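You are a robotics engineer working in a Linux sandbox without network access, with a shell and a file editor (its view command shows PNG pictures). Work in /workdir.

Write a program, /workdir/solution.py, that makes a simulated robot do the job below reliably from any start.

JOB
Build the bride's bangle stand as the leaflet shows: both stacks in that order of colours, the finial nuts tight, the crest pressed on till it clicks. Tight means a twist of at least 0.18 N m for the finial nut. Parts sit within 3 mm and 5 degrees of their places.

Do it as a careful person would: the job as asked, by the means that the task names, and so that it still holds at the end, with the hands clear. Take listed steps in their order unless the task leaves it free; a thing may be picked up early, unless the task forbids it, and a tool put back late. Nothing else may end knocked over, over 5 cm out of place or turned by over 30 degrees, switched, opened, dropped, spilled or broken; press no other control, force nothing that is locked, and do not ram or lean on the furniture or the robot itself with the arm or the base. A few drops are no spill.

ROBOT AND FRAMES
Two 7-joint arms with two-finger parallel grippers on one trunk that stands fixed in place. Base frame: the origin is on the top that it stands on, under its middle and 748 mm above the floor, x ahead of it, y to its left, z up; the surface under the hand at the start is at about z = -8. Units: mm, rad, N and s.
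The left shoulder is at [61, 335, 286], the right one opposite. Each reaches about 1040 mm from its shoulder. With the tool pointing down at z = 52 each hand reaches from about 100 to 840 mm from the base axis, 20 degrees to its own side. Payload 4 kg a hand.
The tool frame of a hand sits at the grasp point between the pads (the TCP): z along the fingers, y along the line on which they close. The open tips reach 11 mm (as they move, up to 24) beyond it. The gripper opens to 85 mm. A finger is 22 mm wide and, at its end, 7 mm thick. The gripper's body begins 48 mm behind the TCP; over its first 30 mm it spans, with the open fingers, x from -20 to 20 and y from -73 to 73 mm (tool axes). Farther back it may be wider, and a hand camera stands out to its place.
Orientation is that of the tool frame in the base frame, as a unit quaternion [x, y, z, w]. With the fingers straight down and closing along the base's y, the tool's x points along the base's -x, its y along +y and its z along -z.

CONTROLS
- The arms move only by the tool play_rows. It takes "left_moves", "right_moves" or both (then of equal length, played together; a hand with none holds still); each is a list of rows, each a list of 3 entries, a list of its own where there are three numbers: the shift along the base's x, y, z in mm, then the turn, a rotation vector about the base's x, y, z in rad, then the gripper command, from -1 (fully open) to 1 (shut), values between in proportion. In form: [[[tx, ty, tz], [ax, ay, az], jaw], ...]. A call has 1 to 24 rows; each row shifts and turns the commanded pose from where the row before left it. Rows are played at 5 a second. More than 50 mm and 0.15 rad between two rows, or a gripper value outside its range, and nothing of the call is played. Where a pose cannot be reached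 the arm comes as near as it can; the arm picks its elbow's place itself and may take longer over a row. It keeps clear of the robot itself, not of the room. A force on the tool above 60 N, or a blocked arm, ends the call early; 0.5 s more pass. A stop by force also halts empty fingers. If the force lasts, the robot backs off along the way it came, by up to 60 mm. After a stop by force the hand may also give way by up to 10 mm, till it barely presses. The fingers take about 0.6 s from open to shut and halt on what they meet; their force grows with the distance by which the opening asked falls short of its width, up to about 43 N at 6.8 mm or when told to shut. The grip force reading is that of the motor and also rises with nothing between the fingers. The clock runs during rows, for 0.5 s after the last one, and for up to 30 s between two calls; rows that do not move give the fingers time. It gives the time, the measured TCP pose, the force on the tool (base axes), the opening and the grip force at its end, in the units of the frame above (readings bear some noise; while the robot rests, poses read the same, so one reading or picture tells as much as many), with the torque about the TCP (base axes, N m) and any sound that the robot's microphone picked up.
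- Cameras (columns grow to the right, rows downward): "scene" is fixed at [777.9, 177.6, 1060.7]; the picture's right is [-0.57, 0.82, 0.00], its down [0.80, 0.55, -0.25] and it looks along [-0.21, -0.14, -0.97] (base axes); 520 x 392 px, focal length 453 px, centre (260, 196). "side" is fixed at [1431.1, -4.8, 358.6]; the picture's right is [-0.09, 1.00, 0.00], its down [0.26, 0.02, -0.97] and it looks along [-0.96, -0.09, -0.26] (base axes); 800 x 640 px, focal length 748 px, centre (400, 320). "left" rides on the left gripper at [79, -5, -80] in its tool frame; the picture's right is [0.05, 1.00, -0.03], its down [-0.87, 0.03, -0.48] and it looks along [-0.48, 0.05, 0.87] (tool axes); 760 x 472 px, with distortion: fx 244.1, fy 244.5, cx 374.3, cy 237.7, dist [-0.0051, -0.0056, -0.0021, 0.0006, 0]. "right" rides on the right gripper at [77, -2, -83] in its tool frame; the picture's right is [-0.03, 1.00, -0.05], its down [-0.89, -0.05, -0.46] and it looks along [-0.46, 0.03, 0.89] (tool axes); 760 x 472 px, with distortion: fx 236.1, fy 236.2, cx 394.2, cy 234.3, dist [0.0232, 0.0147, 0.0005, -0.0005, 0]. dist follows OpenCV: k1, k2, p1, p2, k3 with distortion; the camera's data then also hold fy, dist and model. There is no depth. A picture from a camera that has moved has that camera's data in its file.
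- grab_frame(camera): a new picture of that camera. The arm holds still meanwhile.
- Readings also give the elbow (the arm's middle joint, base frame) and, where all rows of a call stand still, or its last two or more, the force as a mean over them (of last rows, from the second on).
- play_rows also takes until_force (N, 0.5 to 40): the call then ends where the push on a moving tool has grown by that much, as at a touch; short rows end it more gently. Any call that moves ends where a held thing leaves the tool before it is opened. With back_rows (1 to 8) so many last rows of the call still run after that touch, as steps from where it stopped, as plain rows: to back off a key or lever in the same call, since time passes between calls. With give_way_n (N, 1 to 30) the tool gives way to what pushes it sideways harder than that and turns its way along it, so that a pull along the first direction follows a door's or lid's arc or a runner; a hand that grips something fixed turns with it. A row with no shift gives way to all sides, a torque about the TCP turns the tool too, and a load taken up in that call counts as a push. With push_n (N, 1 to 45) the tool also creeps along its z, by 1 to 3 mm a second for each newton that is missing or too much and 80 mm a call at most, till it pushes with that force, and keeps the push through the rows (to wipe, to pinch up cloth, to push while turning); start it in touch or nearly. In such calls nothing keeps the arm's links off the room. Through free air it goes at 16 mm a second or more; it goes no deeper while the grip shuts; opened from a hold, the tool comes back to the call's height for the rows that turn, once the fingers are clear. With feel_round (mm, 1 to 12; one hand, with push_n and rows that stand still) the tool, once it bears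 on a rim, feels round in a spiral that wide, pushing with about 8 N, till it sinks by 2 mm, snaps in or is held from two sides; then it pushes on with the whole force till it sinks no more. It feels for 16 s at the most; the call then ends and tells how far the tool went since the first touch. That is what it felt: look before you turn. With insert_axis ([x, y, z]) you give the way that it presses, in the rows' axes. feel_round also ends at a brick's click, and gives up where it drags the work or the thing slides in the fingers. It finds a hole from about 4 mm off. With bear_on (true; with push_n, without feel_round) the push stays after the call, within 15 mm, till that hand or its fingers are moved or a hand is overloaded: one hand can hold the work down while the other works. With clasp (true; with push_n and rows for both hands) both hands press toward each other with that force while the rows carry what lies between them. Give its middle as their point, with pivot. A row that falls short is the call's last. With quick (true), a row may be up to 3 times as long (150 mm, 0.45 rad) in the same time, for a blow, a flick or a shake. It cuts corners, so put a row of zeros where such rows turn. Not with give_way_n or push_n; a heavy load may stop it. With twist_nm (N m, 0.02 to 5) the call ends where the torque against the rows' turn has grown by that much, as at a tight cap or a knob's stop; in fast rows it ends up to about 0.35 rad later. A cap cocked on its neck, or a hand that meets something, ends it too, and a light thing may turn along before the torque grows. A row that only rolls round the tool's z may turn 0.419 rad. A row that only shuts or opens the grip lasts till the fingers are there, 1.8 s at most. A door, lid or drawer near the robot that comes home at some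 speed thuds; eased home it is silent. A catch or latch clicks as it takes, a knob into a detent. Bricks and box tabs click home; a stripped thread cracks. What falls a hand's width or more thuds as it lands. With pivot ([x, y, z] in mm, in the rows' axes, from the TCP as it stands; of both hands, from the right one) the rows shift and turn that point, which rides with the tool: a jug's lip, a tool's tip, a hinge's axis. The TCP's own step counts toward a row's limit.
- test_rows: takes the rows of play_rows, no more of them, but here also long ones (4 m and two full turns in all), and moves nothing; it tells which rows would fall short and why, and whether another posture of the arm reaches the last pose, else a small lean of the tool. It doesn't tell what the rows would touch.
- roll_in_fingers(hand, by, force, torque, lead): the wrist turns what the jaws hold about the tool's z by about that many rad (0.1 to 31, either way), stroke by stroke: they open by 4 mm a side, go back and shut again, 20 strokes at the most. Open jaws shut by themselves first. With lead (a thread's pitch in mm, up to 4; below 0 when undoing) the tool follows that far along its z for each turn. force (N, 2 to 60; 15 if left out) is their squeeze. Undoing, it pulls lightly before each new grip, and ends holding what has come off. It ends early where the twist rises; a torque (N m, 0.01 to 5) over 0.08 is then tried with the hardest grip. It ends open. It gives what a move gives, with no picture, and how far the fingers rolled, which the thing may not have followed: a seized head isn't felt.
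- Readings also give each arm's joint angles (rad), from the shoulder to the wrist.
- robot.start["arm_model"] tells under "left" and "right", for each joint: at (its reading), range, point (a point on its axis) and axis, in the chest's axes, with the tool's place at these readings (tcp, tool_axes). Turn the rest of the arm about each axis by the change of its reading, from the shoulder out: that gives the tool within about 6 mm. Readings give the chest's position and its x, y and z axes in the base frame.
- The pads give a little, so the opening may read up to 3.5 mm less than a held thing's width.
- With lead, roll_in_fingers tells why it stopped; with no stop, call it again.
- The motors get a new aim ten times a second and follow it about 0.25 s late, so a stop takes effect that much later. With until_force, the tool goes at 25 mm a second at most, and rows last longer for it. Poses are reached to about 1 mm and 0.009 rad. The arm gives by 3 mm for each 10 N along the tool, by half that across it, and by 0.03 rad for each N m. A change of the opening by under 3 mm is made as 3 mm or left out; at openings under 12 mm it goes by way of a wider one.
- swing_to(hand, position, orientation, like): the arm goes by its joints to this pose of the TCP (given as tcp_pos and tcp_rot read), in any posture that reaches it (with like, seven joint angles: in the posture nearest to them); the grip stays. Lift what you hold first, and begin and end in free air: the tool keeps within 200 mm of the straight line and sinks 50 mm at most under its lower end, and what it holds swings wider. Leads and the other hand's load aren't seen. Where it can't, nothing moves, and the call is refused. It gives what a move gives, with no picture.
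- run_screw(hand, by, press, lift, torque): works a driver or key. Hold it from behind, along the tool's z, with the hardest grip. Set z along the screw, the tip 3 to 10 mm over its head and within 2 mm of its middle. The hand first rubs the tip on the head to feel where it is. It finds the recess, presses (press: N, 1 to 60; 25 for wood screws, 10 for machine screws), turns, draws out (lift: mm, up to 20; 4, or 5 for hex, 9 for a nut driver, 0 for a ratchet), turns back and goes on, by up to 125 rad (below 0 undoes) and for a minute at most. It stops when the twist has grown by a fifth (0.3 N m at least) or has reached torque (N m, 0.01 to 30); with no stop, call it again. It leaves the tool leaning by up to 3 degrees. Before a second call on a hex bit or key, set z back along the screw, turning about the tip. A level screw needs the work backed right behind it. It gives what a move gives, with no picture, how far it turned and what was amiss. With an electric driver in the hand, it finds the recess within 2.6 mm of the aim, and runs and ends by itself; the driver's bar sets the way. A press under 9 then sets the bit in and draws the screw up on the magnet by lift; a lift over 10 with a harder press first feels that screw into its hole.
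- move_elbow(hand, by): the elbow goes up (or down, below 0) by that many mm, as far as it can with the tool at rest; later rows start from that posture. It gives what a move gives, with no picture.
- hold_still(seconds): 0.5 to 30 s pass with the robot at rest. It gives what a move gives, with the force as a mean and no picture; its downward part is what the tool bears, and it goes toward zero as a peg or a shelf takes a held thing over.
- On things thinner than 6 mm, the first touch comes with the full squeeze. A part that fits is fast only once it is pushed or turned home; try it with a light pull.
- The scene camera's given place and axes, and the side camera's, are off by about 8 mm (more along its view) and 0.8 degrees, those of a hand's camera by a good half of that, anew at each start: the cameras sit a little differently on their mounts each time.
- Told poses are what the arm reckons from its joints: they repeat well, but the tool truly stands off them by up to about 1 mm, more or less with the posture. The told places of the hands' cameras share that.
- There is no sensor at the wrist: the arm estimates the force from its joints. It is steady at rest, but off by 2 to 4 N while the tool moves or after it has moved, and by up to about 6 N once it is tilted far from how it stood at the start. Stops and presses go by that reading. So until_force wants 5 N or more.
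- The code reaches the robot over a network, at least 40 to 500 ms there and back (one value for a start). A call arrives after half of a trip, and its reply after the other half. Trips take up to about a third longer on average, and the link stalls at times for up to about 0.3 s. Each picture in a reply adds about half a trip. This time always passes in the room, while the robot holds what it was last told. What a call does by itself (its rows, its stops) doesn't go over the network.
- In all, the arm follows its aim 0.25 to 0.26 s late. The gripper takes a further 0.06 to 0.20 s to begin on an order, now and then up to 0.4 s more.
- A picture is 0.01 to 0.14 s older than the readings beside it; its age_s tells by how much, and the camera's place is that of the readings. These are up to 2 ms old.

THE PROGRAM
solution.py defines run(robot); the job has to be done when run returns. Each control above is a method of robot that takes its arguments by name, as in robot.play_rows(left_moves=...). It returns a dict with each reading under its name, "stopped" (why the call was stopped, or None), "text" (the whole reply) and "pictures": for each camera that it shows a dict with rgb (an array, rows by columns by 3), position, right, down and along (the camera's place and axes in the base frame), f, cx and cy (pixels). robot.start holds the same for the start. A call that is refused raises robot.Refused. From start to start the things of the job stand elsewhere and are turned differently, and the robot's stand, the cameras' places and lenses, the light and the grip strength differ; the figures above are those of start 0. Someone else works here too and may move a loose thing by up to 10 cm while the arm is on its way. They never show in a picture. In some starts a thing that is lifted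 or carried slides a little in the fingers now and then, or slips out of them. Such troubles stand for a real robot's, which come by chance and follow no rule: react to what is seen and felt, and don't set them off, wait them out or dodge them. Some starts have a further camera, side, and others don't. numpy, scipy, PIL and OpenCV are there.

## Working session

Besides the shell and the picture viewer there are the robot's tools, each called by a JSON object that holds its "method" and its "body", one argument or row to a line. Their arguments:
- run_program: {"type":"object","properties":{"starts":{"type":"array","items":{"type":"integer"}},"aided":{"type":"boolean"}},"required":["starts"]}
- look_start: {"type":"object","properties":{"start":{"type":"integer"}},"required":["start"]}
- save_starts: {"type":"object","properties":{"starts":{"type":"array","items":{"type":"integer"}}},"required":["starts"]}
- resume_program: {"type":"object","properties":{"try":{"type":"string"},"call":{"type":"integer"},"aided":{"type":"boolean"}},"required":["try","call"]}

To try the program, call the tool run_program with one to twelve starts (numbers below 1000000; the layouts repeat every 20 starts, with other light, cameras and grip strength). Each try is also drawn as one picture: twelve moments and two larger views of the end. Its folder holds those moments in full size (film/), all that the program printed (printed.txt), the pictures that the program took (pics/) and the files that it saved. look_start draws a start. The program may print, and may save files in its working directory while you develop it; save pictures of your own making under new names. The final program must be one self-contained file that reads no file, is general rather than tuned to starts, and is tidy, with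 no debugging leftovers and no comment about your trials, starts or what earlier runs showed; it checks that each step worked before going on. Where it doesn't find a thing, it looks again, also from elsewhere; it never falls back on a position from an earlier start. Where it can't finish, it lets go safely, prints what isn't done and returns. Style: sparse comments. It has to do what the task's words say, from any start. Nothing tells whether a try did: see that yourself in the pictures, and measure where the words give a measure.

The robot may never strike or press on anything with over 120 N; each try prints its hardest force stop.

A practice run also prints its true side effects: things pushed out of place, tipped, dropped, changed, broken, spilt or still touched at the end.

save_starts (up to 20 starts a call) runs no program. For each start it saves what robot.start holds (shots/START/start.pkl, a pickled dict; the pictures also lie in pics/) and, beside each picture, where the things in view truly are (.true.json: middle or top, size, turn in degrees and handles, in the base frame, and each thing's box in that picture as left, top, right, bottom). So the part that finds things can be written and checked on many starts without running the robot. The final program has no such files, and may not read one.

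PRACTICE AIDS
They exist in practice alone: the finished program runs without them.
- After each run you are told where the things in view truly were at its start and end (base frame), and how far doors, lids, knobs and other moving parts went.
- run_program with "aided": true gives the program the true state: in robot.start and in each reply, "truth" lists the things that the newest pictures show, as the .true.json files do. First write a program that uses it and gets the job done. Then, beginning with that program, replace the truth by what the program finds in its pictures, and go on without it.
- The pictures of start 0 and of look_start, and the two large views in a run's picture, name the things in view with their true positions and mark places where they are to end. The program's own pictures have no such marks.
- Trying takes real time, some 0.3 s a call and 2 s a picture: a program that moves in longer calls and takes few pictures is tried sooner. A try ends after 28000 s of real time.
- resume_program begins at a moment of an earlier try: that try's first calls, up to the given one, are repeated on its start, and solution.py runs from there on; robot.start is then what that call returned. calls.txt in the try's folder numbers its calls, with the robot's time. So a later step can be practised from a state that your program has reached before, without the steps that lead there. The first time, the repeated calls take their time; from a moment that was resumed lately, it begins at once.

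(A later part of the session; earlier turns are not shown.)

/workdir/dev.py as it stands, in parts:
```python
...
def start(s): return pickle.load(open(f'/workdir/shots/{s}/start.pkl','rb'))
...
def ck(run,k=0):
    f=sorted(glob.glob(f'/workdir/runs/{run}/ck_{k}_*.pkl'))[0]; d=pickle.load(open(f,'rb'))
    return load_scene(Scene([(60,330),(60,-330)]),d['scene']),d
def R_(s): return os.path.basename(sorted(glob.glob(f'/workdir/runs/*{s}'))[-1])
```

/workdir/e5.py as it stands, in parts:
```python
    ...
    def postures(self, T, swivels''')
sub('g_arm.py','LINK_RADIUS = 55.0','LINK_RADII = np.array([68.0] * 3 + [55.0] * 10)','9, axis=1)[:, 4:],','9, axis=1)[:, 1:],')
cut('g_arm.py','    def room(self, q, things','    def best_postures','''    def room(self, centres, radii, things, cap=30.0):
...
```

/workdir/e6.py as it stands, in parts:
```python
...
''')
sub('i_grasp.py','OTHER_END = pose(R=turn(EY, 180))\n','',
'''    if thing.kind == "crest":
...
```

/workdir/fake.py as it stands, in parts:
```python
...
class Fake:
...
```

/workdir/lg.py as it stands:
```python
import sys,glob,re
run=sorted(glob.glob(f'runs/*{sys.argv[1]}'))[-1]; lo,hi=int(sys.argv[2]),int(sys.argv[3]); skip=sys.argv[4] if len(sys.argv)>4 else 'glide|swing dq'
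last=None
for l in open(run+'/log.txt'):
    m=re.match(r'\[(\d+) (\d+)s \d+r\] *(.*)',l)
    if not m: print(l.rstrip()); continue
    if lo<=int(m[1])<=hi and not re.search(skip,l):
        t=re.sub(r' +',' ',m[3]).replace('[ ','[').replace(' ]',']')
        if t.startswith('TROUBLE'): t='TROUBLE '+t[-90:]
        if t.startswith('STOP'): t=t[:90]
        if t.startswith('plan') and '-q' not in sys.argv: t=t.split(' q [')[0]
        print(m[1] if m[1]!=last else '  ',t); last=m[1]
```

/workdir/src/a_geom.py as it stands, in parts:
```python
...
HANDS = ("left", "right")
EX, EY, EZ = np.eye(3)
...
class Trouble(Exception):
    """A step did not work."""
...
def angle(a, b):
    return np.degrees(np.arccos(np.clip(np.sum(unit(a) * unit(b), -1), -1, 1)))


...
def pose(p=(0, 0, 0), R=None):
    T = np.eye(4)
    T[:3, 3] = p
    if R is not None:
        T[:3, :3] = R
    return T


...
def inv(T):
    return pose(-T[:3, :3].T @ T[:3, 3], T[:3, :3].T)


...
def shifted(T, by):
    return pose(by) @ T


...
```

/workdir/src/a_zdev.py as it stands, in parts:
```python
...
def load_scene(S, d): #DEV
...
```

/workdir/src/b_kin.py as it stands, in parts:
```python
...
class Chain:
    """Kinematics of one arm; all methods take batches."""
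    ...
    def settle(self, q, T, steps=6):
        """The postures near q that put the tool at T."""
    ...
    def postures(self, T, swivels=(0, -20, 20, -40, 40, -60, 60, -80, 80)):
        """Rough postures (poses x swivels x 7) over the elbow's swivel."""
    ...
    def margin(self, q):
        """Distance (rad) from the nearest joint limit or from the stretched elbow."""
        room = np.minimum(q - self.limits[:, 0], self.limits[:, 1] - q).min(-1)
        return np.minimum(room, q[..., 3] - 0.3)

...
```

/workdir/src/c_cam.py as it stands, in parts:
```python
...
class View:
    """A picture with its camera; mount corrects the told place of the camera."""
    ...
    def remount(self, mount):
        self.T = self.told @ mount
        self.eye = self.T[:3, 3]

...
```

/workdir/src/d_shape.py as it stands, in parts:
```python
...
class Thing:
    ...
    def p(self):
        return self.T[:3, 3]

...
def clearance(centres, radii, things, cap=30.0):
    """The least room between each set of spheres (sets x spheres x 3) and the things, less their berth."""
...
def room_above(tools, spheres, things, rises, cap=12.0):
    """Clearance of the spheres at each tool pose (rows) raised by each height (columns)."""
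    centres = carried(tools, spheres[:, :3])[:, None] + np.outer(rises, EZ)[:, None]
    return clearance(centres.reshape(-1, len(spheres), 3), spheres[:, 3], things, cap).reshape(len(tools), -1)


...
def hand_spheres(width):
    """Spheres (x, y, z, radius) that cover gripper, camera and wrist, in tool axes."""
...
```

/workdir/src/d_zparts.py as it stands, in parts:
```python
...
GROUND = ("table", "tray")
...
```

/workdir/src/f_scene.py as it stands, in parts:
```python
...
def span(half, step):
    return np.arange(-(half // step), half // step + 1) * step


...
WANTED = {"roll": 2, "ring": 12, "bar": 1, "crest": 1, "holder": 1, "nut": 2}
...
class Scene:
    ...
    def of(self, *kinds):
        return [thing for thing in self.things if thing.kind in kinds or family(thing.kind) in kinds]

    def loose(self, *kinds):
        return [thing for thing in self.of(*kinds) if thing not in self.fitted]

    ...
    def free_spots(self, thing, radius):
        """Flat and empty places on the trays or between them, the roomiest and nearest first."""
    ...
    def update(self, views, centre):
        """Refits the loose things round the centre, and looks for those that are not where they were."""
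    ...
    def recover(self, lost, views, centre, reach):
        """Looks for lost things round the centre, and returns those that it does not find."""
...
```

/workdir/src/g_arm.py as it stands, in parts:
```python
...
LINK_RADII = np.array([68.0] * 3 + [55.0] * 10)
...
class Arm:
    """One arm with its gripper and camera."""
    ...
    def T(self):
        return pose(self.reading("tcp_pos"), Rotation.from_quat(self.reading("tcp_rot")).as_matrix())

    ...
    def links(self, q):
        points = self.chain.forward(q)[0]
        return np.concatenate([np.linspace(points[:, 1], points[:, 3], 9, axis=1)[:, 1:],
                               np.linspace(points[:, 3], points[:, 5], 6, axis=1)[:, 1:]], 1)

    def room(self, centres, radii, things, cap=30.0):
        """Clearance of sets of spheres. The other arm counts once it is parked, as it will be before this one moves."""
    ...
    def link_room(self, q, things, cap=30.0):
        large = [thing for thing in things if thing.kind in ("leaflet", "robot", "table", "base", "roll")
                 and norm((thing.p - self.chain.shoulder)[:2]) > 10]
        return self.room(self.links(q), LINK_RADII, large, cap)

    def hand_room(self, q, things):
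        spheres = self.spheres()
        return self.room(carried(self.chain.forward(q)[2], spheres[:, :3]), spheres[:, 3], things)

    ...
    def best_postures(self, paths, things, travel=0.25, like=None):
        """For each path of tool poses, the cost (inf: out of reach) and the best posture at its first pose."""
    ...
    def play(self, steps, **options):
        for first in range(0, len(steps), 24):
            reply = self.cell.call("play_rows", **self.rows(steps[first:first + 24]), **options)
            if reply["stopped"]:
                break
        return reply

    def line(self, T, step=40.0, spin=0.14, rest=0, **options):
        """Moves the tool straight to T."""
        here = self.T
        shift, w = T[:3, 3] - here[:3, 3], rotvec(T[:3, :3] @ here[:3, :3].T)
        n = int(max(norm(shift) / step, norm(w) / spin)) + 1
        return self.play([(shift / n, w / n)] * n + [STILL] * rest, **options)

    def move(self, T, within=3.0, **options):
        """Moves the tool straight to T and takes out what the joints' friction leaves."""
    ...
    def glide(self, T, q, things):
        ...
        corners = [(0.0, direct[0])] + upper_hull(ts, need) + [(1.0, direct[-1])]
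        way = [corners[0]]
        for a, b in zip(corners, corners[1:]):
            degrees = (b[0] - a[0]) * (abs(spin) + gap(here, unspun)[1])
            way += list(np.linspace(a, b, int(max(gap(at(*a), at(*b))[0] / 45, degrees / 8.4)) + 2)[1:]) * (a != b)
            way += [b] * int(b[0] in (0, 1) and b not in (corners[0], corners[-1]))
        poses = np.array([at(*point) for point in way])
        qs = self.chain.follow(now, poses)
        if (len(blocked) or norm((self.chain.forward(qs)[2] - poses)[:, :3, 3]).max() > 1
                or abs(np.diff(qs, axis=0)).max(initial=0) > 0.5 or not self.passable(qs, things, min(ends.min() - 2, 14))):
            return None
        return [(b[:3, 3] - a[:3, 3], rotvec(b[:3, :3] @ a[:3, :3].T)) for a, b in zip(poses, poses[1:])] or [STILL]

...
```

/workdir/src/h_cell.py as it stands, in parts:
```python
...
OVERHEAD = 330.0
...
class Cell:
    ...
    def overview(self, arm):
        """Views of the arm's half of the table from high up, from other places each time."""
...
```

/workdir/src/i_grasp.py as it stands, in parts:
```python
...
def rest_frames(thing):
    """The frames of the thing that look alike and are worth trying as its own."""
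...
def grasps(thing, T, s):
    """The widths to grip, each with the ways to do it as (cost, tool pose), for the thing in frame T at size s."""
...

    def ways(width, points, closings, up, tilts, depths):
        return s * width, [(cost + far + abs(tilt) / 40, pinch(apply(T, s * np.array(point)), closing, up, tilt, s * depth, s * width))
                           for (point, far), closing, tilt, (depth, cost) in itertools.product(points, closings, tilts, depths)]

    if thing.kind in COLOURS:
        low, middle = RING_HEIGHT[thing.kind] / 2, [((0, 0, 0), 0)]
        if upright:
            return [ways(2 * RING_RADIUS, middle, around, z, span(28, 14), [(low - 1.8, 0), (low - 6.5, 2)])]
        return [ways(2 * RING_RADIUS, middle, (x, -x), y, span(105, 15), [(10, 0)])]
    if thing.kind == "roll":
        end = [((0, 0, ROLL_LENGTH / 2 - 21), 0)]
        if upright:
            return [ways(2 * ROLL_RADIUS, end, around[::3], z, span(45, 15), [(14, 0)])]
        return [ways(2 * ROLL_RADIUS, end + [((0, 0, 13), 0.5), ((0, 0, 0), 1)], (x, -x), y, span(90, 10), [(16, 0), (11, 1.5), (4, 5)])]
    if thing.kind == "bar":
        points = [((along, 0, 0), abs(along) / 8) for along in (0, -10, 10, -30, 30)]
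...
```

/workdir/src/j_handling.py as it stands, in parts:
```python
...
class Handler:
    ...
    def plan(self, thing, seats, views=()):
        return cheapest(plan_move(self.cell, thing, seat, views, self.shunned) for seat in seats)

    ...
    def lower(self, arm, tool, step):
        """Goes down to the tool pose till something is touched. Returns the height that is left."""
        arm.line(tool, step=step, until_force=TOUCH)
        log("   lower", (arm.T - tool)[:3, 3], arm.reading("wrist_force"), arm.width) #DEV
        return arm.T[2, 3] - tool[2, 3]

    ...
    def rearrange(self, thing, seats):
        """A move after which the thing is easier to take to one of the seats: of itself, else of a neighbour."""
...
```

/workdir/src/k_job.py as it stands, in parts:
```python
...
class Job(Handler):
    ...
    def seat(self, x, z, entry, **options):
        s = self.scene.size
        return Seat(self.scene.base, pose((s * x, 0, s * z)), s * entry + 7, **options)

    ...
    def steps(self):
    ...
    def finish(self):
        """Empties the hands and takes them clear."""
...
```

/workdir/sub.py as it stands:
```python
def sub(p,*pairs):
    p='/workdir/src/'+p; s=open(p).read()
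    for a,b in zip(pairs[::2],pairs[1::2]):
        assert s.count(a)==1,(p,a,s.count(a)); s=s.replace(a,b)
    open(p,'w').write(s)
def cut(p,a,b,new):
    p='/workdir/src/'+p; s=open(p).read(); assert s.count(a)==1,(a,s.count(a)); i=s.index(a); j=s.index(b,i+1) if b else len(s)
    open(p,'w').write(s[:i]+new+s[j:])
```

{"method": "run_program", "body": {
  "starts": [26,27,28,29,30,31,32,33],
  "aided": true
}}

```text
start 26: the program ran to its end; ended at 17 s after 3 calls; force stops 0; side effects: none; picture: runs/014_start26/film.png
truly, at the start (base frame, mm): bangle stand base middle [493.0, -43.0, 58.0], turned 85.0 degrees; velvet roll middle [804.0, -364.0, 15.0], turned 48.0 degrees; bridal kada middle [668.0, -132.0, 8.0], turned -152.0 degrees; bridal bangle middle [810.0, -148.0, 7.0], turned 54.0 degrees; bridal bangle middle [679.0, -57.0, 6.0], turned 19.0 degrees; bridal bangle middle [595.0, -101.0, 6.0], turned 56.0 degrees; bridal bangle middle [758.0, -217.0, 7.0], turned 147.0 degrees; bridal kada middle [749.0, -106.0, 8.0], turned 157.0 degrees; velvet roll middle [214.0, -42.0, 15.0], turned -40.0 degrees; bridal kada middle [407.0, 209.0, 9.0], turned 142.0 degrees; bridal bangle middle [259.0, 158.0, 8.0], turned 64.0 degrees; bridal bangle middle [280.0, 262.0, 7.0], turned 133.0 degrees; bridal bangle middle [352.0, 83.0, 7.0], turned 102.0 degrees; bridal bangle middle [461.0, 160.0, 7.0], turned 55.0 degrees; bridal kada middle [219.0, 220.0, 9.0], turned -34.0 degrees; cross bar middle [209.0, 127.0, 14.0], turned -46.0 degrees
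truly, at the end (base frame, mm): bangle stand base middle [493.0, -43.0, 58.0], turned 85.0 degrees; velvet roll middle [804.0, -364.0, 15.0], turned 48.0 degrees; bridal kada middle [668.0, -132.0, 8.0], turned -152.0 degrees; bridal bangle middle [810.0, -148.0, 7.0], turned 54.0 degrees; bridal bangle middle [679.0, -57.0, 6.0], turned 19.0 degrees; bridal bangle middle [595.0, -101.0, 6.0], turned 56.0 degrees; bridal bangle middle [758.0, -217.0, 7.0], turned 147.0 degrees; bridal kada middle [749.0, -106.0, 8.0], turned 157.0 degrees; velvet roll middle [214.0, -42.0, 15.0], turned -40.0 degrees; bridal kada middle [407.0, 209.0, 9.0], turned 142.0 degrees; bridal bangle middle [259.0, 158.0, 8.0], turned 64.0 degrees; bridal bangle middle [280.0, 262.0, 7.0], turned 133.0 degrees; bridal bangle middle [352.0, 83.0, 7.0], turned 102.0 degrees; bridal bangle middle [461.0, 160.0, 7.0], turned 55.0 degrees; bridal kada middle [219.0, 220.0, 9.0], turned -34.0 degrees; cross bar middle [209.0, 127.0, 14.0], turned -46.0 degrees
y
    arm.mount, seen = calibrate(views[arm], arm.mount)
                      ~~~~~~~~~^^^^^^^^^^^^^^^^^^^^^^^
  File "solution.py", line 373, in calibrate
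    index, track, rays = link_landmarks(views, slack)
                         ~~~~~~~~~~~~~~^^^^^^^^^^^^^^
  File "solution.py", line 350, in link_landmarks
    links = np.concatenate(links)
ValueError: need at least one array to concatenate

start 27: the program ran to its end; ended at 6 s after 4 calls; force stops 0; side effects: none; picture: runs/014_start27/film.png
truly, at the start (base frame, mm): bangle stand base middle [485.0, -97.0, 66.0], turned 107.0 degrees; velvet roll middle [443.0, -493.0, 53.0], turned -165.0 degrees; bridal kada middle [519.0, -399.0, 14.0], turned -135.0 degrees; bridal bangle middle [643.0, 253.0, 13.0], turned -68.0 degrees; bridal bangle middle [547.0, -286.0, 12.0], turned -122.0 degrees; bridal bangle middle [624.0, -301.0, 12.0], turned 180.0 degrees; bridal bangle middle [600.0, -396.0, 12.0], turned -177.0 degrees; bridal kada middle [510.0, -476.0, 14.0], turned -75.0 degrees; velvet roll middle [328.0, 167.0, 46.0], turned -90.0 degrees; bridal kada middle [591.0, -514.0, 14.0], turned 74.0 degrees; bridal bangle middle [493.0, 72.0, 13.0], turned -34.0 degrees; bridal bangle middle [559.0, 260.0, 12.0], turned -38.0 degrees; bridal bangle middle [632.0, 146.0, 12.0], turned -46.0 degrees; bridal bangle middle [626.0, 20.0, 12.0], turned -127.0 degrees; bridal kada middle [562.0, 169.0, 14.0], turned 80.0 degrees; cross bar middle [450.0, 216.0, 19.0], turned -100.0 degrees
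truly, at the end (base frame, mm): bangle stand base middle [485.0, -97.0, 66.0], turned 107.0 degrees; velvet roll middle [443.0, -493.0, 53.0], turned -165.0 degrees; bridal kada middle [519.0, -399.0, 14.0], turned -135.0 degrees; bridal bangle middle [643.0, 253.0, 13.0], turned -68.0 degrees; bridal bangle middle [547.0, -286.0, 12.0], turned -122.0 degrees; bridal bangle middle [624.0, -301.0, 12.0], turned 180.0 degrees; bridal bangle middle [600.0, -396.0, 12.0], turned -177.0 degrees; bridal kada middle [510.0, -476.0, 14.0], turned -75.0 degrees; velvet roll middle [328.0, 167.0, 46.0], turned -90.0 degrees; bridal kada middle [591.0, -514.0, 14.0], turned 74.0 degrees; bridal bangle middle [493.0, 72.0, 13.0], turned -34.0 degrees; bridal bangle middle [559.0, 260.0, 12.0], turned -38.0 degrees; bridal bangle middle [632.0, 146.0, 12.0], turned -46.0 degrees; bridal bangle middle [626.0, 20.0, 12.0], turned -127.0 degrees; bridal kada middle [562.0, 169.0, 14.0], turned 80.0 degrees; cross bar middle [450.0, 216.0, 19.0], turned -100.0 degrees
y
    arm.mount, seen = calibrate(views[arm], arm.mount)
                      ~~~~~~~~~^^^^^^^^^^^^^^^^^^^^^^^
  File "solution.py", line 373, in calibrate
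    index, track, rays = link_landmarks(views, slack)
                         ~~~~~~~~~~~~~~^^^^^^^^^^^^^^
  File "solution.py", line 350, in link_landmarks
    links = np.concatenate(links)
ValueError: need at least one array to concatenate

start 28: the program ran to its end; ended at 12 s after 5 calls; force stops 0; side effects: none; picture: runs/014_start28/film.png
truly, at the start (base frame, mm): bangle stand base middle [458.0, 48.0, 57.0], turned 26.0 degrees; velvet roll middle [442.0, -258.0, 45.0], turned -3.0 degrees; bridal kada middle [595.0, -189.0, 7.0], turned -168.0 degrees; bridal bangle middle [628.0, -291.0, 6.0], turned 17.0 degrees; bridal bangle middle [664.0, -107.0, 5.0], turned -134.0 degrees; bridal bangle middle [543.0, -137.0, 5.0], turned 86.0 degrees; bridal bangle middle [680.0, -185.0, 6.0], turned -24.0 degrees; bridal kada middle [547.0, -287.0, 7.0], turned 149.0 degrees; velvet roll middle [394.0, 268.0, 45.0], turned 74.0 degrees; bridal kada middle [635.0, 477.0, 7.0], turned -79.0 degrees; bridal bangle middle [539.0, 281.0, 6.0], turned 49.0 degrees; bridal bangle middle [536.0, 439.0, 5.0], turned 74.0 degrees; bridal bangle middle [597.0, 355.0, 5.0], turned -169.0 degrees; bridal bangle middle [612.0, 270.0, 6.0], turned -67.0 degrees; bridal kada middle [485.0, 371.0, 7.0], turned -37.0 degrees; cross bar middle [387.0, 397.0, 11.0], turned 87.0 degrees
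truly, at the end (base frame, mm): bangle stand base middle [458.0, 48.0, 57.0], turned 26.0 degrees; velvet roll middle [442.0, -258.0, 45.0], turned -3.0 degrees; bridal kada middle [595.0, -189.0, 7.0], turned -168.0 degrees; bridal bangle middle [628.0, -291.0, 6.0], turned 17.0 degrees; bridal bangle middle [664.0, -107.0, 5.0], turned -134.0 degrees; bridal bangle middle [543.0, -137.0, 5.0], turned 86.0 degrees; bridal bangle middle [680.0, -185.0, 6.0], turned -24.0 degrees; bridal kada middle [547.0, -287.0, 7.0], turned 149.0 degrees; velvet roll middle [394.0, 268.0, 45.0], turned 74.0 degrees; bridal kada middle [635.0, 477.0, 7.0], turned -79.0 degrees; bridal bangle middle [539.0, 281.0, 6.0], turned 49.0 degrees; bridal bangle middle [536.0, 439.0, 5.0], turned 74.0 degrees; bridal bangle middle [597.0, 355.0, 5.0], turned -169.0 degrees; bridal bangle middle [612.0, 270.0, 6.0], turned -67.0 degrees; bridal kada middle [485.0, 371.0, 7.0], turned -37.0 degrees; cross bar middle [387.0, 397.0, 11.0], turned 87.0 degrees
y
    arm.mount, seen = calibrate(views[arm], arm.mount)
                      ~~~~~~~~~^^^^^^^^^^^^^^^^^^^^^^^
  File "solution.py", line 373, in calibrate
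    index, track, rays = link_landmarks(views, slack)
                         ~~~~~~~~~~~~~~^^^^^^^^^^^^^^
  File "solution.py", line 350, in link_landmarks
    links = np.concatenate(links)
ValueError: need at least one array to concatenate

start 29: the program ran to its end; ended at 12 s after 5 calls; force stops 0; side effects: none; picture: runs/014_start29/film.png
truly, at the start (base frame, mm): bangle stand base middle [447.0, -22.0, 66.0], turned -160.0 degrees; velvet roll middle [177.0, -184.0, 53.0], turned -90.0 degrees; bridal kada middle [249.0, -196.0, 12.0], turned 63.0 degrees; bridal bangle middle [310.0, -133.0, 11.0], turned 171.0 degrees; bridal bangle middle [392.0, -216.0, 10.0], turned 153.0 degrees; bridal bangle middle [812.0, 114.0, 10.0], turned 145.0 degrees; bridal bangle middle [723.0, 26.0, 11.0], turned 90.0 degrees; bridal kada middle [308.0, -268.0, 12.0], turned -73.0 degrees; velvet roll middle [516.0, 232.0, 32.0], turned 14.0 degrees; bridal kada middle [857.0, 10.0, 12.0], turned -161.0 degrees; bridal bangle middle [679.0, 104.0, 11.0], turned -28.0 degrees; bridal bangle middle [210.0, -278.0, 10.0], turned 75.0 degrees; bridal bangle middle [205.0, -370.0, 10.0], turned -32.0 degrees; bridal bangle middle [643.0, -47.0, 11.0], turned -21.0 degrees; bridal kada middle [626.0, 30.0, 12.0], turned -83.0 degrees; cross bar middle [707.0, 201.0, 13.0], turned 159.0 degrees
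truly, at the end (base frame, mm): bangle stand base middle [447.0, -22.0, 66.0], turned -160.0 degrees; velvet roll middle [177.0, -184.0, 53.0], turned -90.0 degrees; bridal kada middle [249.0, -196.0, 12.0], turned 63.0 degrees; bridal bangle middle [310.0, -133.0, 11.0], turned 171.0 degrees; bridal bangle middle [392.0, -216.0, 10.0], turned 153.0 degrees; bridal bangle middle [812.0, 114.0, 10.0], turned 145.0 degrees; bridal bangle middle [723.0, 26.0, 11.0], turned 90.0 degrees; bridal kada middle [308.0, -268.0, 12.0], turned -73.0 degrees; velvet roll middle [516.0, 232.0, 32.0], turned 14.0 degrees; bridal kada middle [857.0, 10.0, 12.0], turned -161.0 degrees; bridal bangle middle [679.0, 104.0, 11.0], turned -28.0 degrees; bridal bangle middle [210.0, -278.0, 10.0], turned 75.0 degrees; bridal bangle middle [205.0, -370.0, 10.0], turned -32.0 degrees; bridal bangle middle [643.0, -47.0, 11.0], turned -21.0 degrees; bridal kada middle [626.0, 30.0, 12.0], turned -83.0 degrees; cross bar middle [707.0, 201.0, 13.0], turned 159.0 degrees
y
    arm.mount, seen = calibrate(views[arm], arm.mount)
                      ~~~~~~~~~^^^^^^^^^^^^^^^^^^^^^^^
  File "solution.py", line 373, in calibrate
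    index, track, rays = link_landmarks(views, slack)
                         ~~~~~~~~~~~~~~^^^^^^^^^^^^^^
  File "solution.py", line 350, in link_landmarks
    links = np.concatenate(links)
ValueError: need at least one array to concatenate

start 30: the program ran to its end; ended at 18 s after 8 calls; force stops 0; side effects: none; picture: runs/014_start30/film.png
truly, at the start (base frame, mm): bangle stand base middle [478.0, 26.0, 62.0], turned 61.0 degrees; velvet roll middle [458.0, -336.0, 51.0], turned -114.0 degrees; bridal kada middle [541.0, -225.0, 13.0], turned -8.0 degrees; bridal bangle middle [656.0, -285.0, 11.0], turned 140.0 degrees; bridal bangle middle [630.0, -127.0, 11.0], turned -66.0 degrees; bridal bangle middle [527.0, 403.0, 11.0], turned 22.0 degrees; bridal bangle middle [548.0, -326.0, 11.0], turned 125.0 degrees; bridal kada middle [635.0, -207.0, 13.0], turned 157.0 degrees; velvet roll middle [435.0, 254.0, 51.0], turned -15.0 degrees; bridal kada middle [542.0, -142.0, 13.0], turned -45.0 degrees; bridal bangle middle [543.0, 233.0, 12.0], turned 162.0 degrees; bridal bangle middle [645.0, 420.0, 11.0], turned -111.0 degrees; bridal bangle middle [616.0, 332.0, 11.0], turned -93.0 degrees; bridal bangle middle [650.0, 199.0, 12.0], turned 100.0 degrees; bridal kada middle [509.0, 324.0, 13.0], turned -55.0 degrees; cross bar middle [415.0, 365.0, 18.0], turned 89.0 degrees
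truly, at the end (base frame, mm): bangle stand base middle [478.0, 26.0, 62.0], turned 61.0 degrees; velvet roll middle [458.0, -336.0, 51.0], turned -114.0 degrees; bridal kada middle [541.0, -225.0, 13.0], turned -8.0 degrees; bridal bangle middle [656.0, -285.0, 11.0], turned 140.0 degrees; bridal bangle middle [630.0, -127.0, 11.0], turned -66.0 degrees; bridal bangle middle [527.0, 403.0, 11.0], turned 22.0 degrees; bridal bangle middle [548.0, -326.0, 11.0], turned 125.0 degrees; bridal kada middle [635.0, -207.0, 13.0], turned 157.0 degrees; velvet roll middle [435.0, 254.0, 51.0], turned -15.0 degrees; bridal kada middle [542.0, -142.0, 13.0], turned -45.0 degrees; bridal bangle middle [543.0, 233.0, 12.0], turned 162.0 degrees; bridal bangle middle [645.0, 420.0, 11.0], turned -111.0 degrees; bridal bangle middle [616.0, 332.0, 11.0], turned -93.0 degrees; bridal bangle middle [650.0, 199.0, 12.0], turned 100.0 degrees; bridal kada middle [509.0, 324.0, 13.0], turned -55.0 degrees; cross bar middle [415.0, 365.0, 18.0], turned 89.0 degrees
y
    arm.mount, seen = calibrate(views[arm], arm.mount)
                      ~~~~~~~~~^^^^^^^^^^^^^^^^^^^^^^^
  File "solution.py", line 373, in calibrate
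    index, track, rays = link_landmarks(views, slack)
                         ~~~~~~~~~~~~~~^^^^^^^^^^^^^^
  File "solution.py", line 350, in link_landmarks
    links = np.concatenate(links)
ValueError: need at least one array to concatenate

start 31: the program ran to its end; ended at 14 s after 5 calls; force stops 0; side effects: none; picture: runs/014_start31/film.png
truly, at the start (base frame, mm): bangle stand base middle [456.0, 72.0, 63.0], turned -148.0 degrees; velvet roll middle [492.0, -385.0, 51.0], turned -85.0 degrees; bridal kada middle [562.0, -238.0, 10.0], turned 60.0 degrees; bridal bangle middle [677.0, -309.0, 9.0], turned -83.0 degrees; bridal bangle middle [641.0, -122.0, 8.0], turned -172.0 degrees; bridal bangle middle [518.0, -157.0, 8.0], turned 130.0 degrees; bridal bangle middle [592.0, 433.0, 10.0], turned 75.0 degrees; bridal kada middle [648.0, -229.0, 10.0], turned 57.0 degrees; velvet roll middle [358.0, 177.0, 51.0], turned 48.0 degrees; bridal kada middle [584.0, -309.0, 10.0], turned -170.0 degrees; bridal bangle middle [484.0, 229.0, 10.0], turned 109.0 degrees; bridal bangle middle [446.0, 426.0, 9.0], turned -80.0 degrees; bridal bangle middle [556.0, 346.0, 9.0], turned -76.0 degrees; bridal bangle middle [590.0, 281.0, 10.0], turned -87.0 degrees; bridal kada middle [475.0, 314.0, 11.0], turned -71.0 degrees; cross bar middle [345.0, 330.0, 16.0], turned -90.0 degrees
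truly, at the end (base frame, mm): bangle stand base middle [456.0, 72.0, 63.0], turned -148.0 degrees; velvet roll middle [492.0, -385.0, 51.0], turned -85.0 degrees; bridal kada middle [562.0, -238.0, 10.0], turned 60.0 degrees; bridal bangle middle [677.0, -309.0, 9.0], turned -83.0 degrees; bridal bangle middle [641.0, -122.0, 8.0], turned -172.0 degrees; bridal bangle middle [518.0, -157.0, 8.0], turned 130.0 degrees; bridal bangle middle [592.0, 433.0, 10.0], turned 75.0 degrees; bridal kada middle [648.0, -229.0, 10.0], turned 57.0 degrees; velvet roll middle [358.0, 177.0, 51.0], turned 48.0 degrees; bridal kada middle [584.0, -309.0, 10.0], turned -170.0 degrees; bridal bangle middle [484.0, 229.0, 10.0], turned 109.0 degrees; bridal bangle middle [446.0, 426.0, 9.0], turned -80.0 degrees; bridal bangle middle [556.0, 346.0, 9.0], turned -76.0 degrees; bridal bangle middle [590.0, 281.0, 10.0], turned -87.0 degrees; bridal kada middle [475.0, 314.0, 11.0], turned -71.0 degrees; cross bar middle [345.0, 330.0, 16.0], turned -90.0 degrees
y
    arm.mount, seen = calibrate(views[arm], arm.mount)
                      ~~~~~~~~~^^^^^^^^^^^^^^^^^^^^^^^
  File "solution.py", line 373, in calibrate
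    index, track, rays = link_landmarks(views, slack)
                         ~~~~~~~~~~~~~~^^^^^^^^^^^^^^
  File "solution.py", line 350, in link_landmarks
    links = np.concatenate(links)
ValueError: need at least one array to concatenate

start 32: the program ran to its end; ended at 12 s after 5 calls; force stops 0; side effects: none; picture: runs/014_start32/film.png
truly, at the start (base frame, mm): bangle stand base middle [462.0, 79.0, 62.0], turned 140.0 degrees; velvet roll middle [78.0, -116.0, 50.0], turned 147.0 degrees; bridal kada middle [124.0, -204.0, 11.0], turned -153.0 degrees; bridal bangle middle [290.0, -249.0, 10.0], turned 140.0 degrees; bridal bangle middle [688.0, 193.0, 9.0], turned 14.0 degrees; bridal bangle middle [198.0, -287.0, 9.0], turned 29.0 degrees; bridal bangle middle [204.0, -150.0, 10.0], turned -10.0 degrees; bridal kada middle [247.0, -71.0, 11.0], turned -8.0 degrees; velvet roll middle [568.0, 168.0, 50.0], turned 23.0 degrees; bridal kada middle [851.0, 123.0, 11.0], turned -127.0 degrees; bridal bangle middle [782.0, 74.0, 10.0], turned -135.0 degrees; bridal bangle middle [789.0, 182.0, 9.0], turned -48.0 degrees; bridal bangle middle [628.0, 97.0, 9.0], turned 11.0 degrees; bridal bangle middle [697.0, 37.0, 10.0], turned -137.0 degrees; bridal kada middle [336.0, -195.0, 11.0], turned 145.0 degrees; cross bar middle [692.0, 261.0, 15.0], turned -150.0 degrees
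truly, at the end (base frame, mm): bangle stand base middle [462.0, 79.0, 62.0], turned 140.0 degrees; velvet roll middle [78.0, -116.0, 50.0], turned 147.0 degrees; bridal kada middle [124.0, -204.0, 11.0], turned -153.0 degrees; bridal bangle middle [290.0, -249.0, 10.0], turned 140.0 degrees; bridal bangle middle [688.0, 193.0, 9.0], turned 14.0 degrees; bridal bangle middle [198.0, -287.0, 9.0], turned 29.0 degrees; bridal bangle middle [204.0, -150.0, 10.0], turned -10.0 degrees; bridal kada middle [247.0, -71.0, 11.0], turned -8.0 degrees; velvet roll middle [568.0, 168.0, 50.0], turned 23.0 degrees; bridal kada middle [851.0, 123.0, 11.0], turned -127.0 degrees; bridal bangle middle [782.0, 74.0, 10.0], turned -135.0 degrees; bridal bangle middle [789.0, 182.0, 9.0], turned -48.0 degrees; bridal bangle middle [628.0, 97.0, 9.0], turned 11.0 degrees; bridal bangle middle [697.0, 37.0, 10.0], turned -137.0 degrees; bridal kada middle [336.0, -195.0, 11.0], turned 145.0 degrees; cross bar middle [692.0, 261.0, 15.0], turned -150.0 degrees
y
    arm.mount, seen = calibrate(views[arm], arm.mount)
                      ~~~~~~~~~^^^^^^^^^^^^^^^^^^^^^^^
  File "solution.py", line 373, in calibrate
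    index, track, rays = link_landmarks(views, slack)
                         ~~~~~~~~~~~~~~^^^^^^^^^^^^^^
  File "solution.py", line 350, in link_landmarks
    links = np.concatenate(links)
ValueError: need at least one array to concatenate

start 33: the program ran to its end; ended at 24 s after 9 calls; force stops 0; side effects: none; picture: runs/014_start33/film.png
truly, at the start (base frame, mm): bangle stand base middle [473.0, 52.0, 62.0], turned 9.0 degrees; velvet roll middle [459.0, -299.0, 50.0], turned 51.0 degrees; bridal kada middle [587.0, 475.0, 12.0], turned -40.0 degrees; bridal bangle middle [646.0, -306.0, 10.0], turned -32.0 degrees; bridal bangle middle [563.0, -124.0, 10.0], turned 74.0 degrees; bridal bangle middle [457.0, 371.0, 11.0], turned 115.0 degrees; bridal bangle middle [550.0, -327.0, 10.0], turned 126.0 degrees; bridal kada middle [639.0, -236.0, 12.0], turned 85.0 degrees; velvet roll middle [298.0, 227.0, 42.0], turned 161.0 degrees; bridal kada middle [602.0, 265.0, 12.0], turned -125.0 degrees; bridal bangle middle [505.0, 261.0, 11.0], turned 46.0 degrees; bridal bangle middle [606.0, 338.0, 11.0], turned -151.0 degrees; bridal bangle middle [637.0, -135.0, 10.0], turned -97.0 degrees; bridal bangle middle [564.0, -233.0, 10.0], turned -160.0 degrees; bridal kada middle [505.0, 422.0, 12.0], turned 122.0 degrees; cross bar middle [386.0, 376.0, 17.0], turned 95.0 degrees
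truly, at the end (base frame, mm): bangle stand base middle [473.0, 52.0, 62.0], turned 9.0 degrees; velvet roll middle [459.0, -299.0, 50.0], turned 51.0 degrees; bridal kada middle [587.0, 475.0, 12.0], turned -40.0 degrees; bridal bangle middle [646.0, -306.0, 10.0], turned -32.0 degrees; bridal bangle middle [563.0, -124.0, 10.0], turned 74.0 degrees; bridal bangle middle [457.0, 371.0, 11.0], turned 115.0 degrees; bridal bangle middle [550.0, -327.0, 10.0], turned 126.0 degrees; bridal kada middle [639.0, -236.0, 12.0], turned 85.0 degrees; velvet roll middle [298.0, 227.0, 42.0], turned 161.0 degrees; bridal kada middle [602.0, 265.0, 12.0], turned -125.0 degrees; bridal bangle middle [505.0, 261.0, 11.0], turned 46.0 degrees; bridal bangle middle [606.0, 338.0, 11.0], turned -151.0 degrees; bridal bangle middle [637.0, -135.0, 10.0], turned -97.0 degrees; bridal bangle middle [564.0, -233.0, 10.0], turned -160.0 degrees; bridal kada middle [505.0, 422.0, 12.0], turned 122.0 degrees; cross bar middle [386.0, 376.0, 17.0], turned 95.0 degrees
y
    arm.mount, seen = calibrate(views[arm], arm.mount)
                      ~~~~~~~~~^^^^^^^^^^^^^^^^^^^^^^^
  File "solution.py", line 373, in calibrate
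    index, track, rays = link_landmarks(views, slack)
                         ~~~~~~~~~~~~~~^^^^^^^^^^^^^^
  File "solution.py", line 350, in link_landmarks
    links = np.concatenate(links)
ValueError: need at least one array to concatenate
```

```bash
cd /workdir && sed -n '/^def link_landmarks/,$p' src/c_cam.py | head -75; cat > e9.py <<'E'
from sub import *
sub('g_arm.py','''        return self.room(self.links(q), LINK_RADII, large, cap)''','''        links = self.links(q)
        by_shoulder = clearance(links[:, :3], LINK_RADII[:3], self.cell.scene.of("leaflet"), cap)
        return np.minimum(by_shoulder, self.room(links[:, 3:], LINK_RADII[3:], large, cap))''')
E
python3 e9.py; cat > dry.py <<'E'
"""dry run of the whole job's motions on a saved scene, without vision"""
import dev
from fake import *
from dev import _D
_D['f']=open('/tmp/log','w')
def dry(run):
    S,d=ck(run,0); F=Fake(0); F.start=d['start']; F.s={k:v for k,v in F.start.items() if k!='pictures'}; F.s.update(stopped=None,text='')
    chest=pose(F.start["chest position"], np.transpose(F.start["chest axes"])); F.ch={h:Chain(F.start['arm_model'][h],chest) for h in HANDS}
    job=Job(F); c=job.cell; play=F.play_rows; n={'swing':0,'noway':0}
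    def play_rows(**k):
        r=play(**k)
        for a in c.arms:
            if a.load: r[a.name+'_width']=F.s[a.name+'_width']=job.move.width
        return r
    F.play_rows=play_rows; sw=F.swing_to
    def swing_to(**k): n['swing']+=1; return sw(**k)
    F.swing_to=swing_to
    for a in c.arms: a.line(pose((*a.T[:2,3],OVERHEAD),a.T[:3,:3]))
    c.active=c.arms[1]; nv=[len(c.overview(a)) for a in c.arms]
    load_scene(c.scene,d['scene']); job.order=['gold','red','white','green','red','gold']
    for k,t in enumerate(c.scene.of('white')[2:]): t.kind='gold'
    def look(a):
        v=View(F.start['pictures'][a.name]); v.remount(inv(v.told)@a.T@a.camera); return v
    Arm.look=look; c.scene.update=lambda *a:None; c.track_base=lambda *a:None; c.scene.looks_right=lambda *a:True; dev.fit=lambda *a,**k:1
    grip=job.grip
    def g(move):
        sj=move.arm.set_jaws
        def s(o): sj(o); c.state[move.arm.name+'_width']=move.width
        move.arm.set_jaws=s
        try: grip(move)
        finally: del move.arm.set_jaws
    job.grip=g
    job.run_down=lambda *a:True; job.tighten=lambda *a:True; job.press_in=lambda arm,tool,seat:job.lower(arm,tool,5)<5
    out=[]; t0=time.time()
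    for name,step in list(job.steps())[1:]:
        for k in range(3):
            try:
                if k: job.recover()
                step(); break
            except Trouble as e: out.append(f'{name}: {e}')
        else: break
    job.finish(); print(run,nv,n,round(F.s['t']),round(time.time()-t0),out,flush=True)
for r in sys.argv[1:]: dry(R_(r))
E
(python3 dry.py start40 start41 start42 start43 start44 2>&1 | tail -8 > /tmp/o1 &  python3 dry.py start45 start46 start47 start48 start49 2>&1 | tail -8 > /tmp/o2; wait; cat /tmp/o1 /tmp/o2)
```

```text
def link_landmarks(views, slack):
    """Tracks of features seen in several views: view index, track index and ray of each sighting."""
    marks = [view.marks for view in views]
    first = np.cumsum([0] + [len(m[0]) for m in marks])
    links = []
    for i, j in itertools.combinations(range(len(views)), 2):
        base = views[j].eye - views[i].eye
        if norm(base) < 30 or min(len(marks[i][0]), len(marks[j][0])) < 5:
            continue
        a, b = marks[i][0] @ views[i].T[:3, :3].T, marks[j][0] @ views[j].T[:3, :3].T
        unlike = np.sqrt(np.maximum(2 - 2 * unit(np.sqrt(marks[i][1])) @ unit(np.sqrt(marks[j][1])).T, 0))
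        unlike[abs(unit(np.cross(a, base)) @ b.T) > slack] = 0.6
        best, rows = unlike.argmin(1), np.arange(len(a))
        second = np.partition(unlike, 1, 1)[:, 1]
        good = (unlike.argmin(0)[best] == rows) & (unlike[rows, best] < np.minimum(0.75 * second, 0.4))
        links.append(np.column_stack([first[i] + rows[good], first[j] + best[good]]))
    links = np.concatenate(links)
    graph = coo_matrix((np.ones(len(links)), links.T), shape=(first[-1],) * 2)
    track = connected_components(graph, directed=False)[1]
    index = np.repeat(np.arange(len(views)), np.diff(first))
    rays = np.concatenate([m[0] for m in marks])
    return index, track, rays


def calibrate(views, mount):
    """Finds how the camera truly sits on the hand. Returns that and the features' places."""
    x = np.concatenate([mount[:3, 3], 300 * rotvec(mount[:3, :3])])
    told = np.array([view.told for view in views])

    def misses(x):
        T = (told @ pose(x[:3], rotmat(x[3:] / 300)))[index]
        eyes, world = T[:, :3, 3], (T[:, :3, :3] @ rays[..., None])[..., 0]
        points = intersect(eyes, world, track)
        return 240 * (unit(points[track] - eyes) - world), points

    for view in views:
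        if not hasattr(view, "marks"):
            view.marks = landmarks(view)
    for slack, limit in ((0.05, 7.0), (0.012, 1.8)):
        index, track, rays = link_landmarks(views, slack)
        keep = np.bincount(track)[track] > 1
        for cut in (4 * limit, limit, None):
            keep &= np.bincount(track, keep)[track] > 1
            index, rays, track = index[keep], rays[keep], np.unique(track[keep], return_inverse=True)[1]
            if len(track) < 60:
                raise Trouble("too few features to find the camera's place")
            keep = norm(misses(x)[0]) < (cut or np.inf)
        for spread in np.geomspace(limit / 2, 0.4, 8):
            miss = misses(x)[0].ravel()
            J = np.array([misses(x + step)[0].ravel() - miss for step in 0.1 * np.eye(6)]) / 0.1
            weighted = J * (norm(J.T) < 5) / (1 + (miss / spread) ** 2)
            x = x - np.linalg.solve(weighted @ J.T + 0.01 * np.eye(6), weighted @ miss + 0.01 * x)
        mount = pose(x[:3], rotmat(x[3:] / 300))
        for view in views:
            view.remount(mount)
    miss, points = misses(x)
    calibrate.info = (x, len(track), np.median(norm(miss)), index, track, rays) #DEV
    return mount, points[np.bincount(track) > 2]


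013_start40 [8, 8] {'swing': 10, 'noway': 0} 824 109 []
013_start41 [8, 8] {'swing': 0, 'noway': 0} 511 38 ['finial nut 1: no clear way for the right arm', 'finial nut 1: no clear way for the right arm', 'finial nut 1: no clear way for the right arm']
012_start42 [8, 8] {'swing': 2, 'noway': 0} 705 50 []
012_start43 [8, 8] {'swing': 7, 'noway': 0} 794 90 []
013_start44 [8, 8] {'swing': 10, 'noway': 0} 751 60 ['finial nut 2: there is no place to look from']
013_start45 [8, 8] {'swing': 1, 'noway': 0} 652 41 []
013_start46 [8, 8] {'swing': 3, 'noway': 0} 620 51 ['bangle 6 of stack 2: no loose gold bangle is in sight', 'bangle 6 of stack 2: no loose gold bangle is in sight', 'bangle 6 of stack 2: no loose gold bangle is in sight']
013_start47 [8, 8] {'swing': 3, 'noway': 0} 701 58 []
013_start48 [8, 8] {'swing': 0, 'noway': 0} 529 41 ['finial nut 2: the finial nut cannot be grasped', 'finial nut 2: the finial nut cannot be grasped', 'finial nut 2: the finial nut cannot be grasped']
013_start49 [8, 8] {'swing': 6, 'noway': 0} 468 66 ['bangle 6 of stack 2: the gold bangle cannot be grasped', 'bangle 6 of stack 2: the gold bangle cannot be grasped', 'bangle 6 of stack 2: the gold bangle cannot be grasped']
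```

```bash
cd /workdir && python3 - <<'E'
from sub import *
sub('c_cam.py','    links = []\n','    links = [np.zeros((0, 2), int)]\n','''    x = np.concatenate([mount[:3, 3], 300''','''    if len(views) < 3:
        raise Trouble("too few views to find the camera's place")
    x = np.concatenate([mount[:3, 3], 300''')
s=open('dry.py').read()
s=s.replace("except Trouble as e: out.append(f'{name}: {e}')","except Trouble as e:\n                out.append(f'{name}: {e}')\n                if os.environ.get('DBG'): traceback.print_exc(limit=-3); tb=e.__traceback__; exec(open(os.environ['DBG']).read(),{**globals(),**locals()}); return")
open('dry.py','w').write(s)
E
cat > /tmp/dbg1.py <<'E'
while tb.tb_next: tb=tb.tb_next
L=tb.tb_frame.f_locals; a=L['self']; T=L['T']; q=a.chain.settle(L['q'][None],T)[0]; th=L['things']
both=np.array([a.q,q]); print(both,a.T[:3,3],T[:3,3],a.link_room(both,th),a.hand_room(both,th),a.chain.margin(both), L['q'],a.link_room(L['q'][None],th))
E
cat > /tmp/dbg2.py <<'E'
t=c.scene.loose('gold')[0]; print(t.p)
w,ways=grasps(t,rest_frames(t)[0],S.size)[0]; tools=np.array([x[1] for x in ways])
for a in c.arms:
    q=a.chain.postures(tools); m=a.chain.margin(q); ok=m>.09; print(a.name,m.max(),ok.any(1).sum(), a.link_room(q[ok],c.scene.things).max() if ok.any() else '', set(angle(tools[ok.any(1),:3,2],-EZ).round()))
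    print(np.isfinite(a.best_postures(np.stack([shifted(tools, 60 * EZ), tools], 1), c.scene.things)[0]).sum())
E
(DBG=/tmp/dbg1.py python3 dry.py start41 2>&1 | tail -12 > /tmp/o1 & DBG=/tmp/dbg2.py python3 dry.py start49 2>&1 | tail -6 > /tmp/o2; wait; cat /tmp/o1 /tmp/o2)
```

```text
Traceback (most recent call last):
  File "/workdir/src/j_handling.py", line 156, in set_down
    tool = self.bring(move)
  File "/workdir/src/j_handling.py", line 103, in bring
    arm.travel(shifted(hover, 14 * EZ), move.leave_posture)
    ~~~~~~~~~~^^^^^^^^^^^^^^^^^^^^^^^^^^^^^^^^^^^^^^^^^^^^^
  File "/workdir/src/g_arm.py", line 241, in travel
    raise NoWay(f"no clear way for the {self.name} arm")
dev.NoWay: no clear way for the right arm
[[-0.07  1.25  0.16  1.27  2.21 -1.72 -0.4 ]
 [-0.33  1.29 -0.35  1.26 -0.56  1.48  2.49]] [ 490.17 -166.05   56.07] [ 490.17 -166.05   56.07] [30. 30.] [30. 30.] [0.33 0.56] [-0.33  1.3  -0.35  1.26 -0.56  1.48  2.5 ] [30.]
dev.Trouble: the gold bangle cannot be grasped
[857.34   9.82  11.72]
left 0.22551175821630204 16 -2.983164164012919 {np.float64(28.0)}
0
right 0.13082269225740917 8 30.0 {np.float64(28.0)}
0
```

```bash
cd /workdir && python3 - <<'E'
from sub import *
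sub('g_arm.py','''[:, :3, 3]).max() > 1
''','''[:, :3, 3]).max() > 1 or abs(qs[-1] - q).max() > 1.1
''')
sub('i_grasp.py','around, z, span(28, 14),','around, z, (0, -14, 14, -28, 28, -45, 45),')
E
(python3 dry.py start41 start44 start43 2>&1 | tail -8 > /tmp/o1 &  python3 dry.py start49 start40 2>&1 | tail -8 > /tmp/o2; wait; cat /tmp/o1 /tmp/o2)
```

```text
013_start41 [8, 8] {'swing': 1, 'noway': 0} 707 74 []
013_start44 [8, 8] {'swing': 7, 'noway': 0} 730 86 []
012_start43 [8, 8] {'swing': 11, 'noway': 0} 814 110 []
013_start49 [8, 8] {'swing': 6, 'noway': 0} 468 122 ['bangle 6 of stack 2: the gold bangle cannot be grasped', 'bangle 6 of stack 2: the gold bangle cannot be grasped', 'bangle 6 of stack 2: the gold bangle cannot be grasped']
013_start40 [8, 8] {'swing': 16, 'noway': 0} 852 136 []
```

```bash
cd /workdir && cat > job0.py <<'E'
from fake import *
def job_at(run,k):
    S,d=ck(run,k); F=Fake(0); F.start=d['start']; job=Job(F); c=job.cell; c.state.update(d['state']); load_scene(c.scene,d['scene']); job.order=d['order']
    c.active=[a for a in c.arms if a.name==d['active']][0]
    for a,x in zip(c.arms,d['arms']): a.mount,a.cast=x[:2]
    return job,c,c.scene,d
E
cat > t21.py <<'E'
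from job0 import *
job,c,S,d=job_at(R_('start49'),13)
t=S.loose('gold')[0]; print(t.p,c.active.name,[(x.kind,x.p.round()) for x in S.loose(*WANTED)])
w,ways=grasps(t,rest_frames(t)[0],S.size)[0]; tools=np.array([x[1] for x in ways]); lean=angle(tools[:,:3,2],-EZ).round()
g=room_above(tools,hand_spheres(w-2),S.of(*GROUND),[0])[:,0]; o=room_above(tools,hand_spheres(w+9),[t],[0])[:,0]
for a in c.arms:
    cost=a.best_postures(np.stack([shifted(tools, 60 * EZ), tools], 1), S.things)[0]
    for l in set(lean): k=lean==l; print(a.name,l,np.isfinite(cost[k]).sum(),cost[k].min(),g[k].max(),o[k].max())
x=job.seat(50.5,100,40,slide=60.)
m=job.plan(t,[x]); print(m and (m.cost,m.arm.name)); print(S.free_spots(t,30))
m=job.rearrange(t,[x]); print(m and (m.cost,m.arm.name))
E
python3 t21.py; python3 lg.py start49 425 445 | grep -E "plan|seen gold" | cut -c1-150
```

```text
[856.88  10.03  11.62] left [('gold', array([857.,  10.,  12.])), ('bar', array([708., 201.,  12.])), ('crest', array([202.,   5.,   3.])), ('holder', array([204., -85.,   4.])), ('nut', array([282.,  39.,   9.])), ('nut', array([ 150., -102.,   -2.]))]
left 0.0 0 inf 7.526653046306482 4.500000000000025
left 28.0 0 inf 7.702862624129143 4.611332669889041
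left 45.0 16 0.2883490312126391 7.733759827493213 4.555189286342479
left 14.0 0 inf 7.6327618572446205 4.530681210040296
right 0.0 0 inf 7.526653046306482 4.500000000000025
right 28.0 0 inf 7.702862624129143 4.611332669889041
right 45.0 36 0.4531769993336098 7.733759827493213 4.555189286342479
right 14.0 0 inf 7.6327618572446205 4.530681210040296
None
[array([645.01,  34.77,   2.06]), array([ 286.72, -161.42,    2.06]), array([ 341.01, -233.2 ,    2.06]), array([738.06,  10.94,   2.06])]
None
   seen gold [396.29 -39.19 100.41] [-0. 0.01 1.] q 0.66 foot 97.19 [0.35 0.53 4.66] 0.68 1
432 seen gold [857.05 10.04 12.02] [-0. 0. 1.] q 0.77 foot 8.98 [0.31 0.55 4.49] 0.77 3
439 seen gold [856.85 10.11 11.82] [0. -0. 1.] q 0.77 foot 8.77 [0.32 0.53 4.45] 0.74 3
443 seen gold [856.77 10.23 11.64] [-0. 0. 1.] q 0.71 foot 8.59 [0.3 0.47 4.41] 0.59 2
   plan gold left cost 6.22 slack 15.0 take [853.39 10.82 26.66] [-0.17 -0.98 0.] 28.0 leave [499.44 -0.3 114.84] 28.0
```

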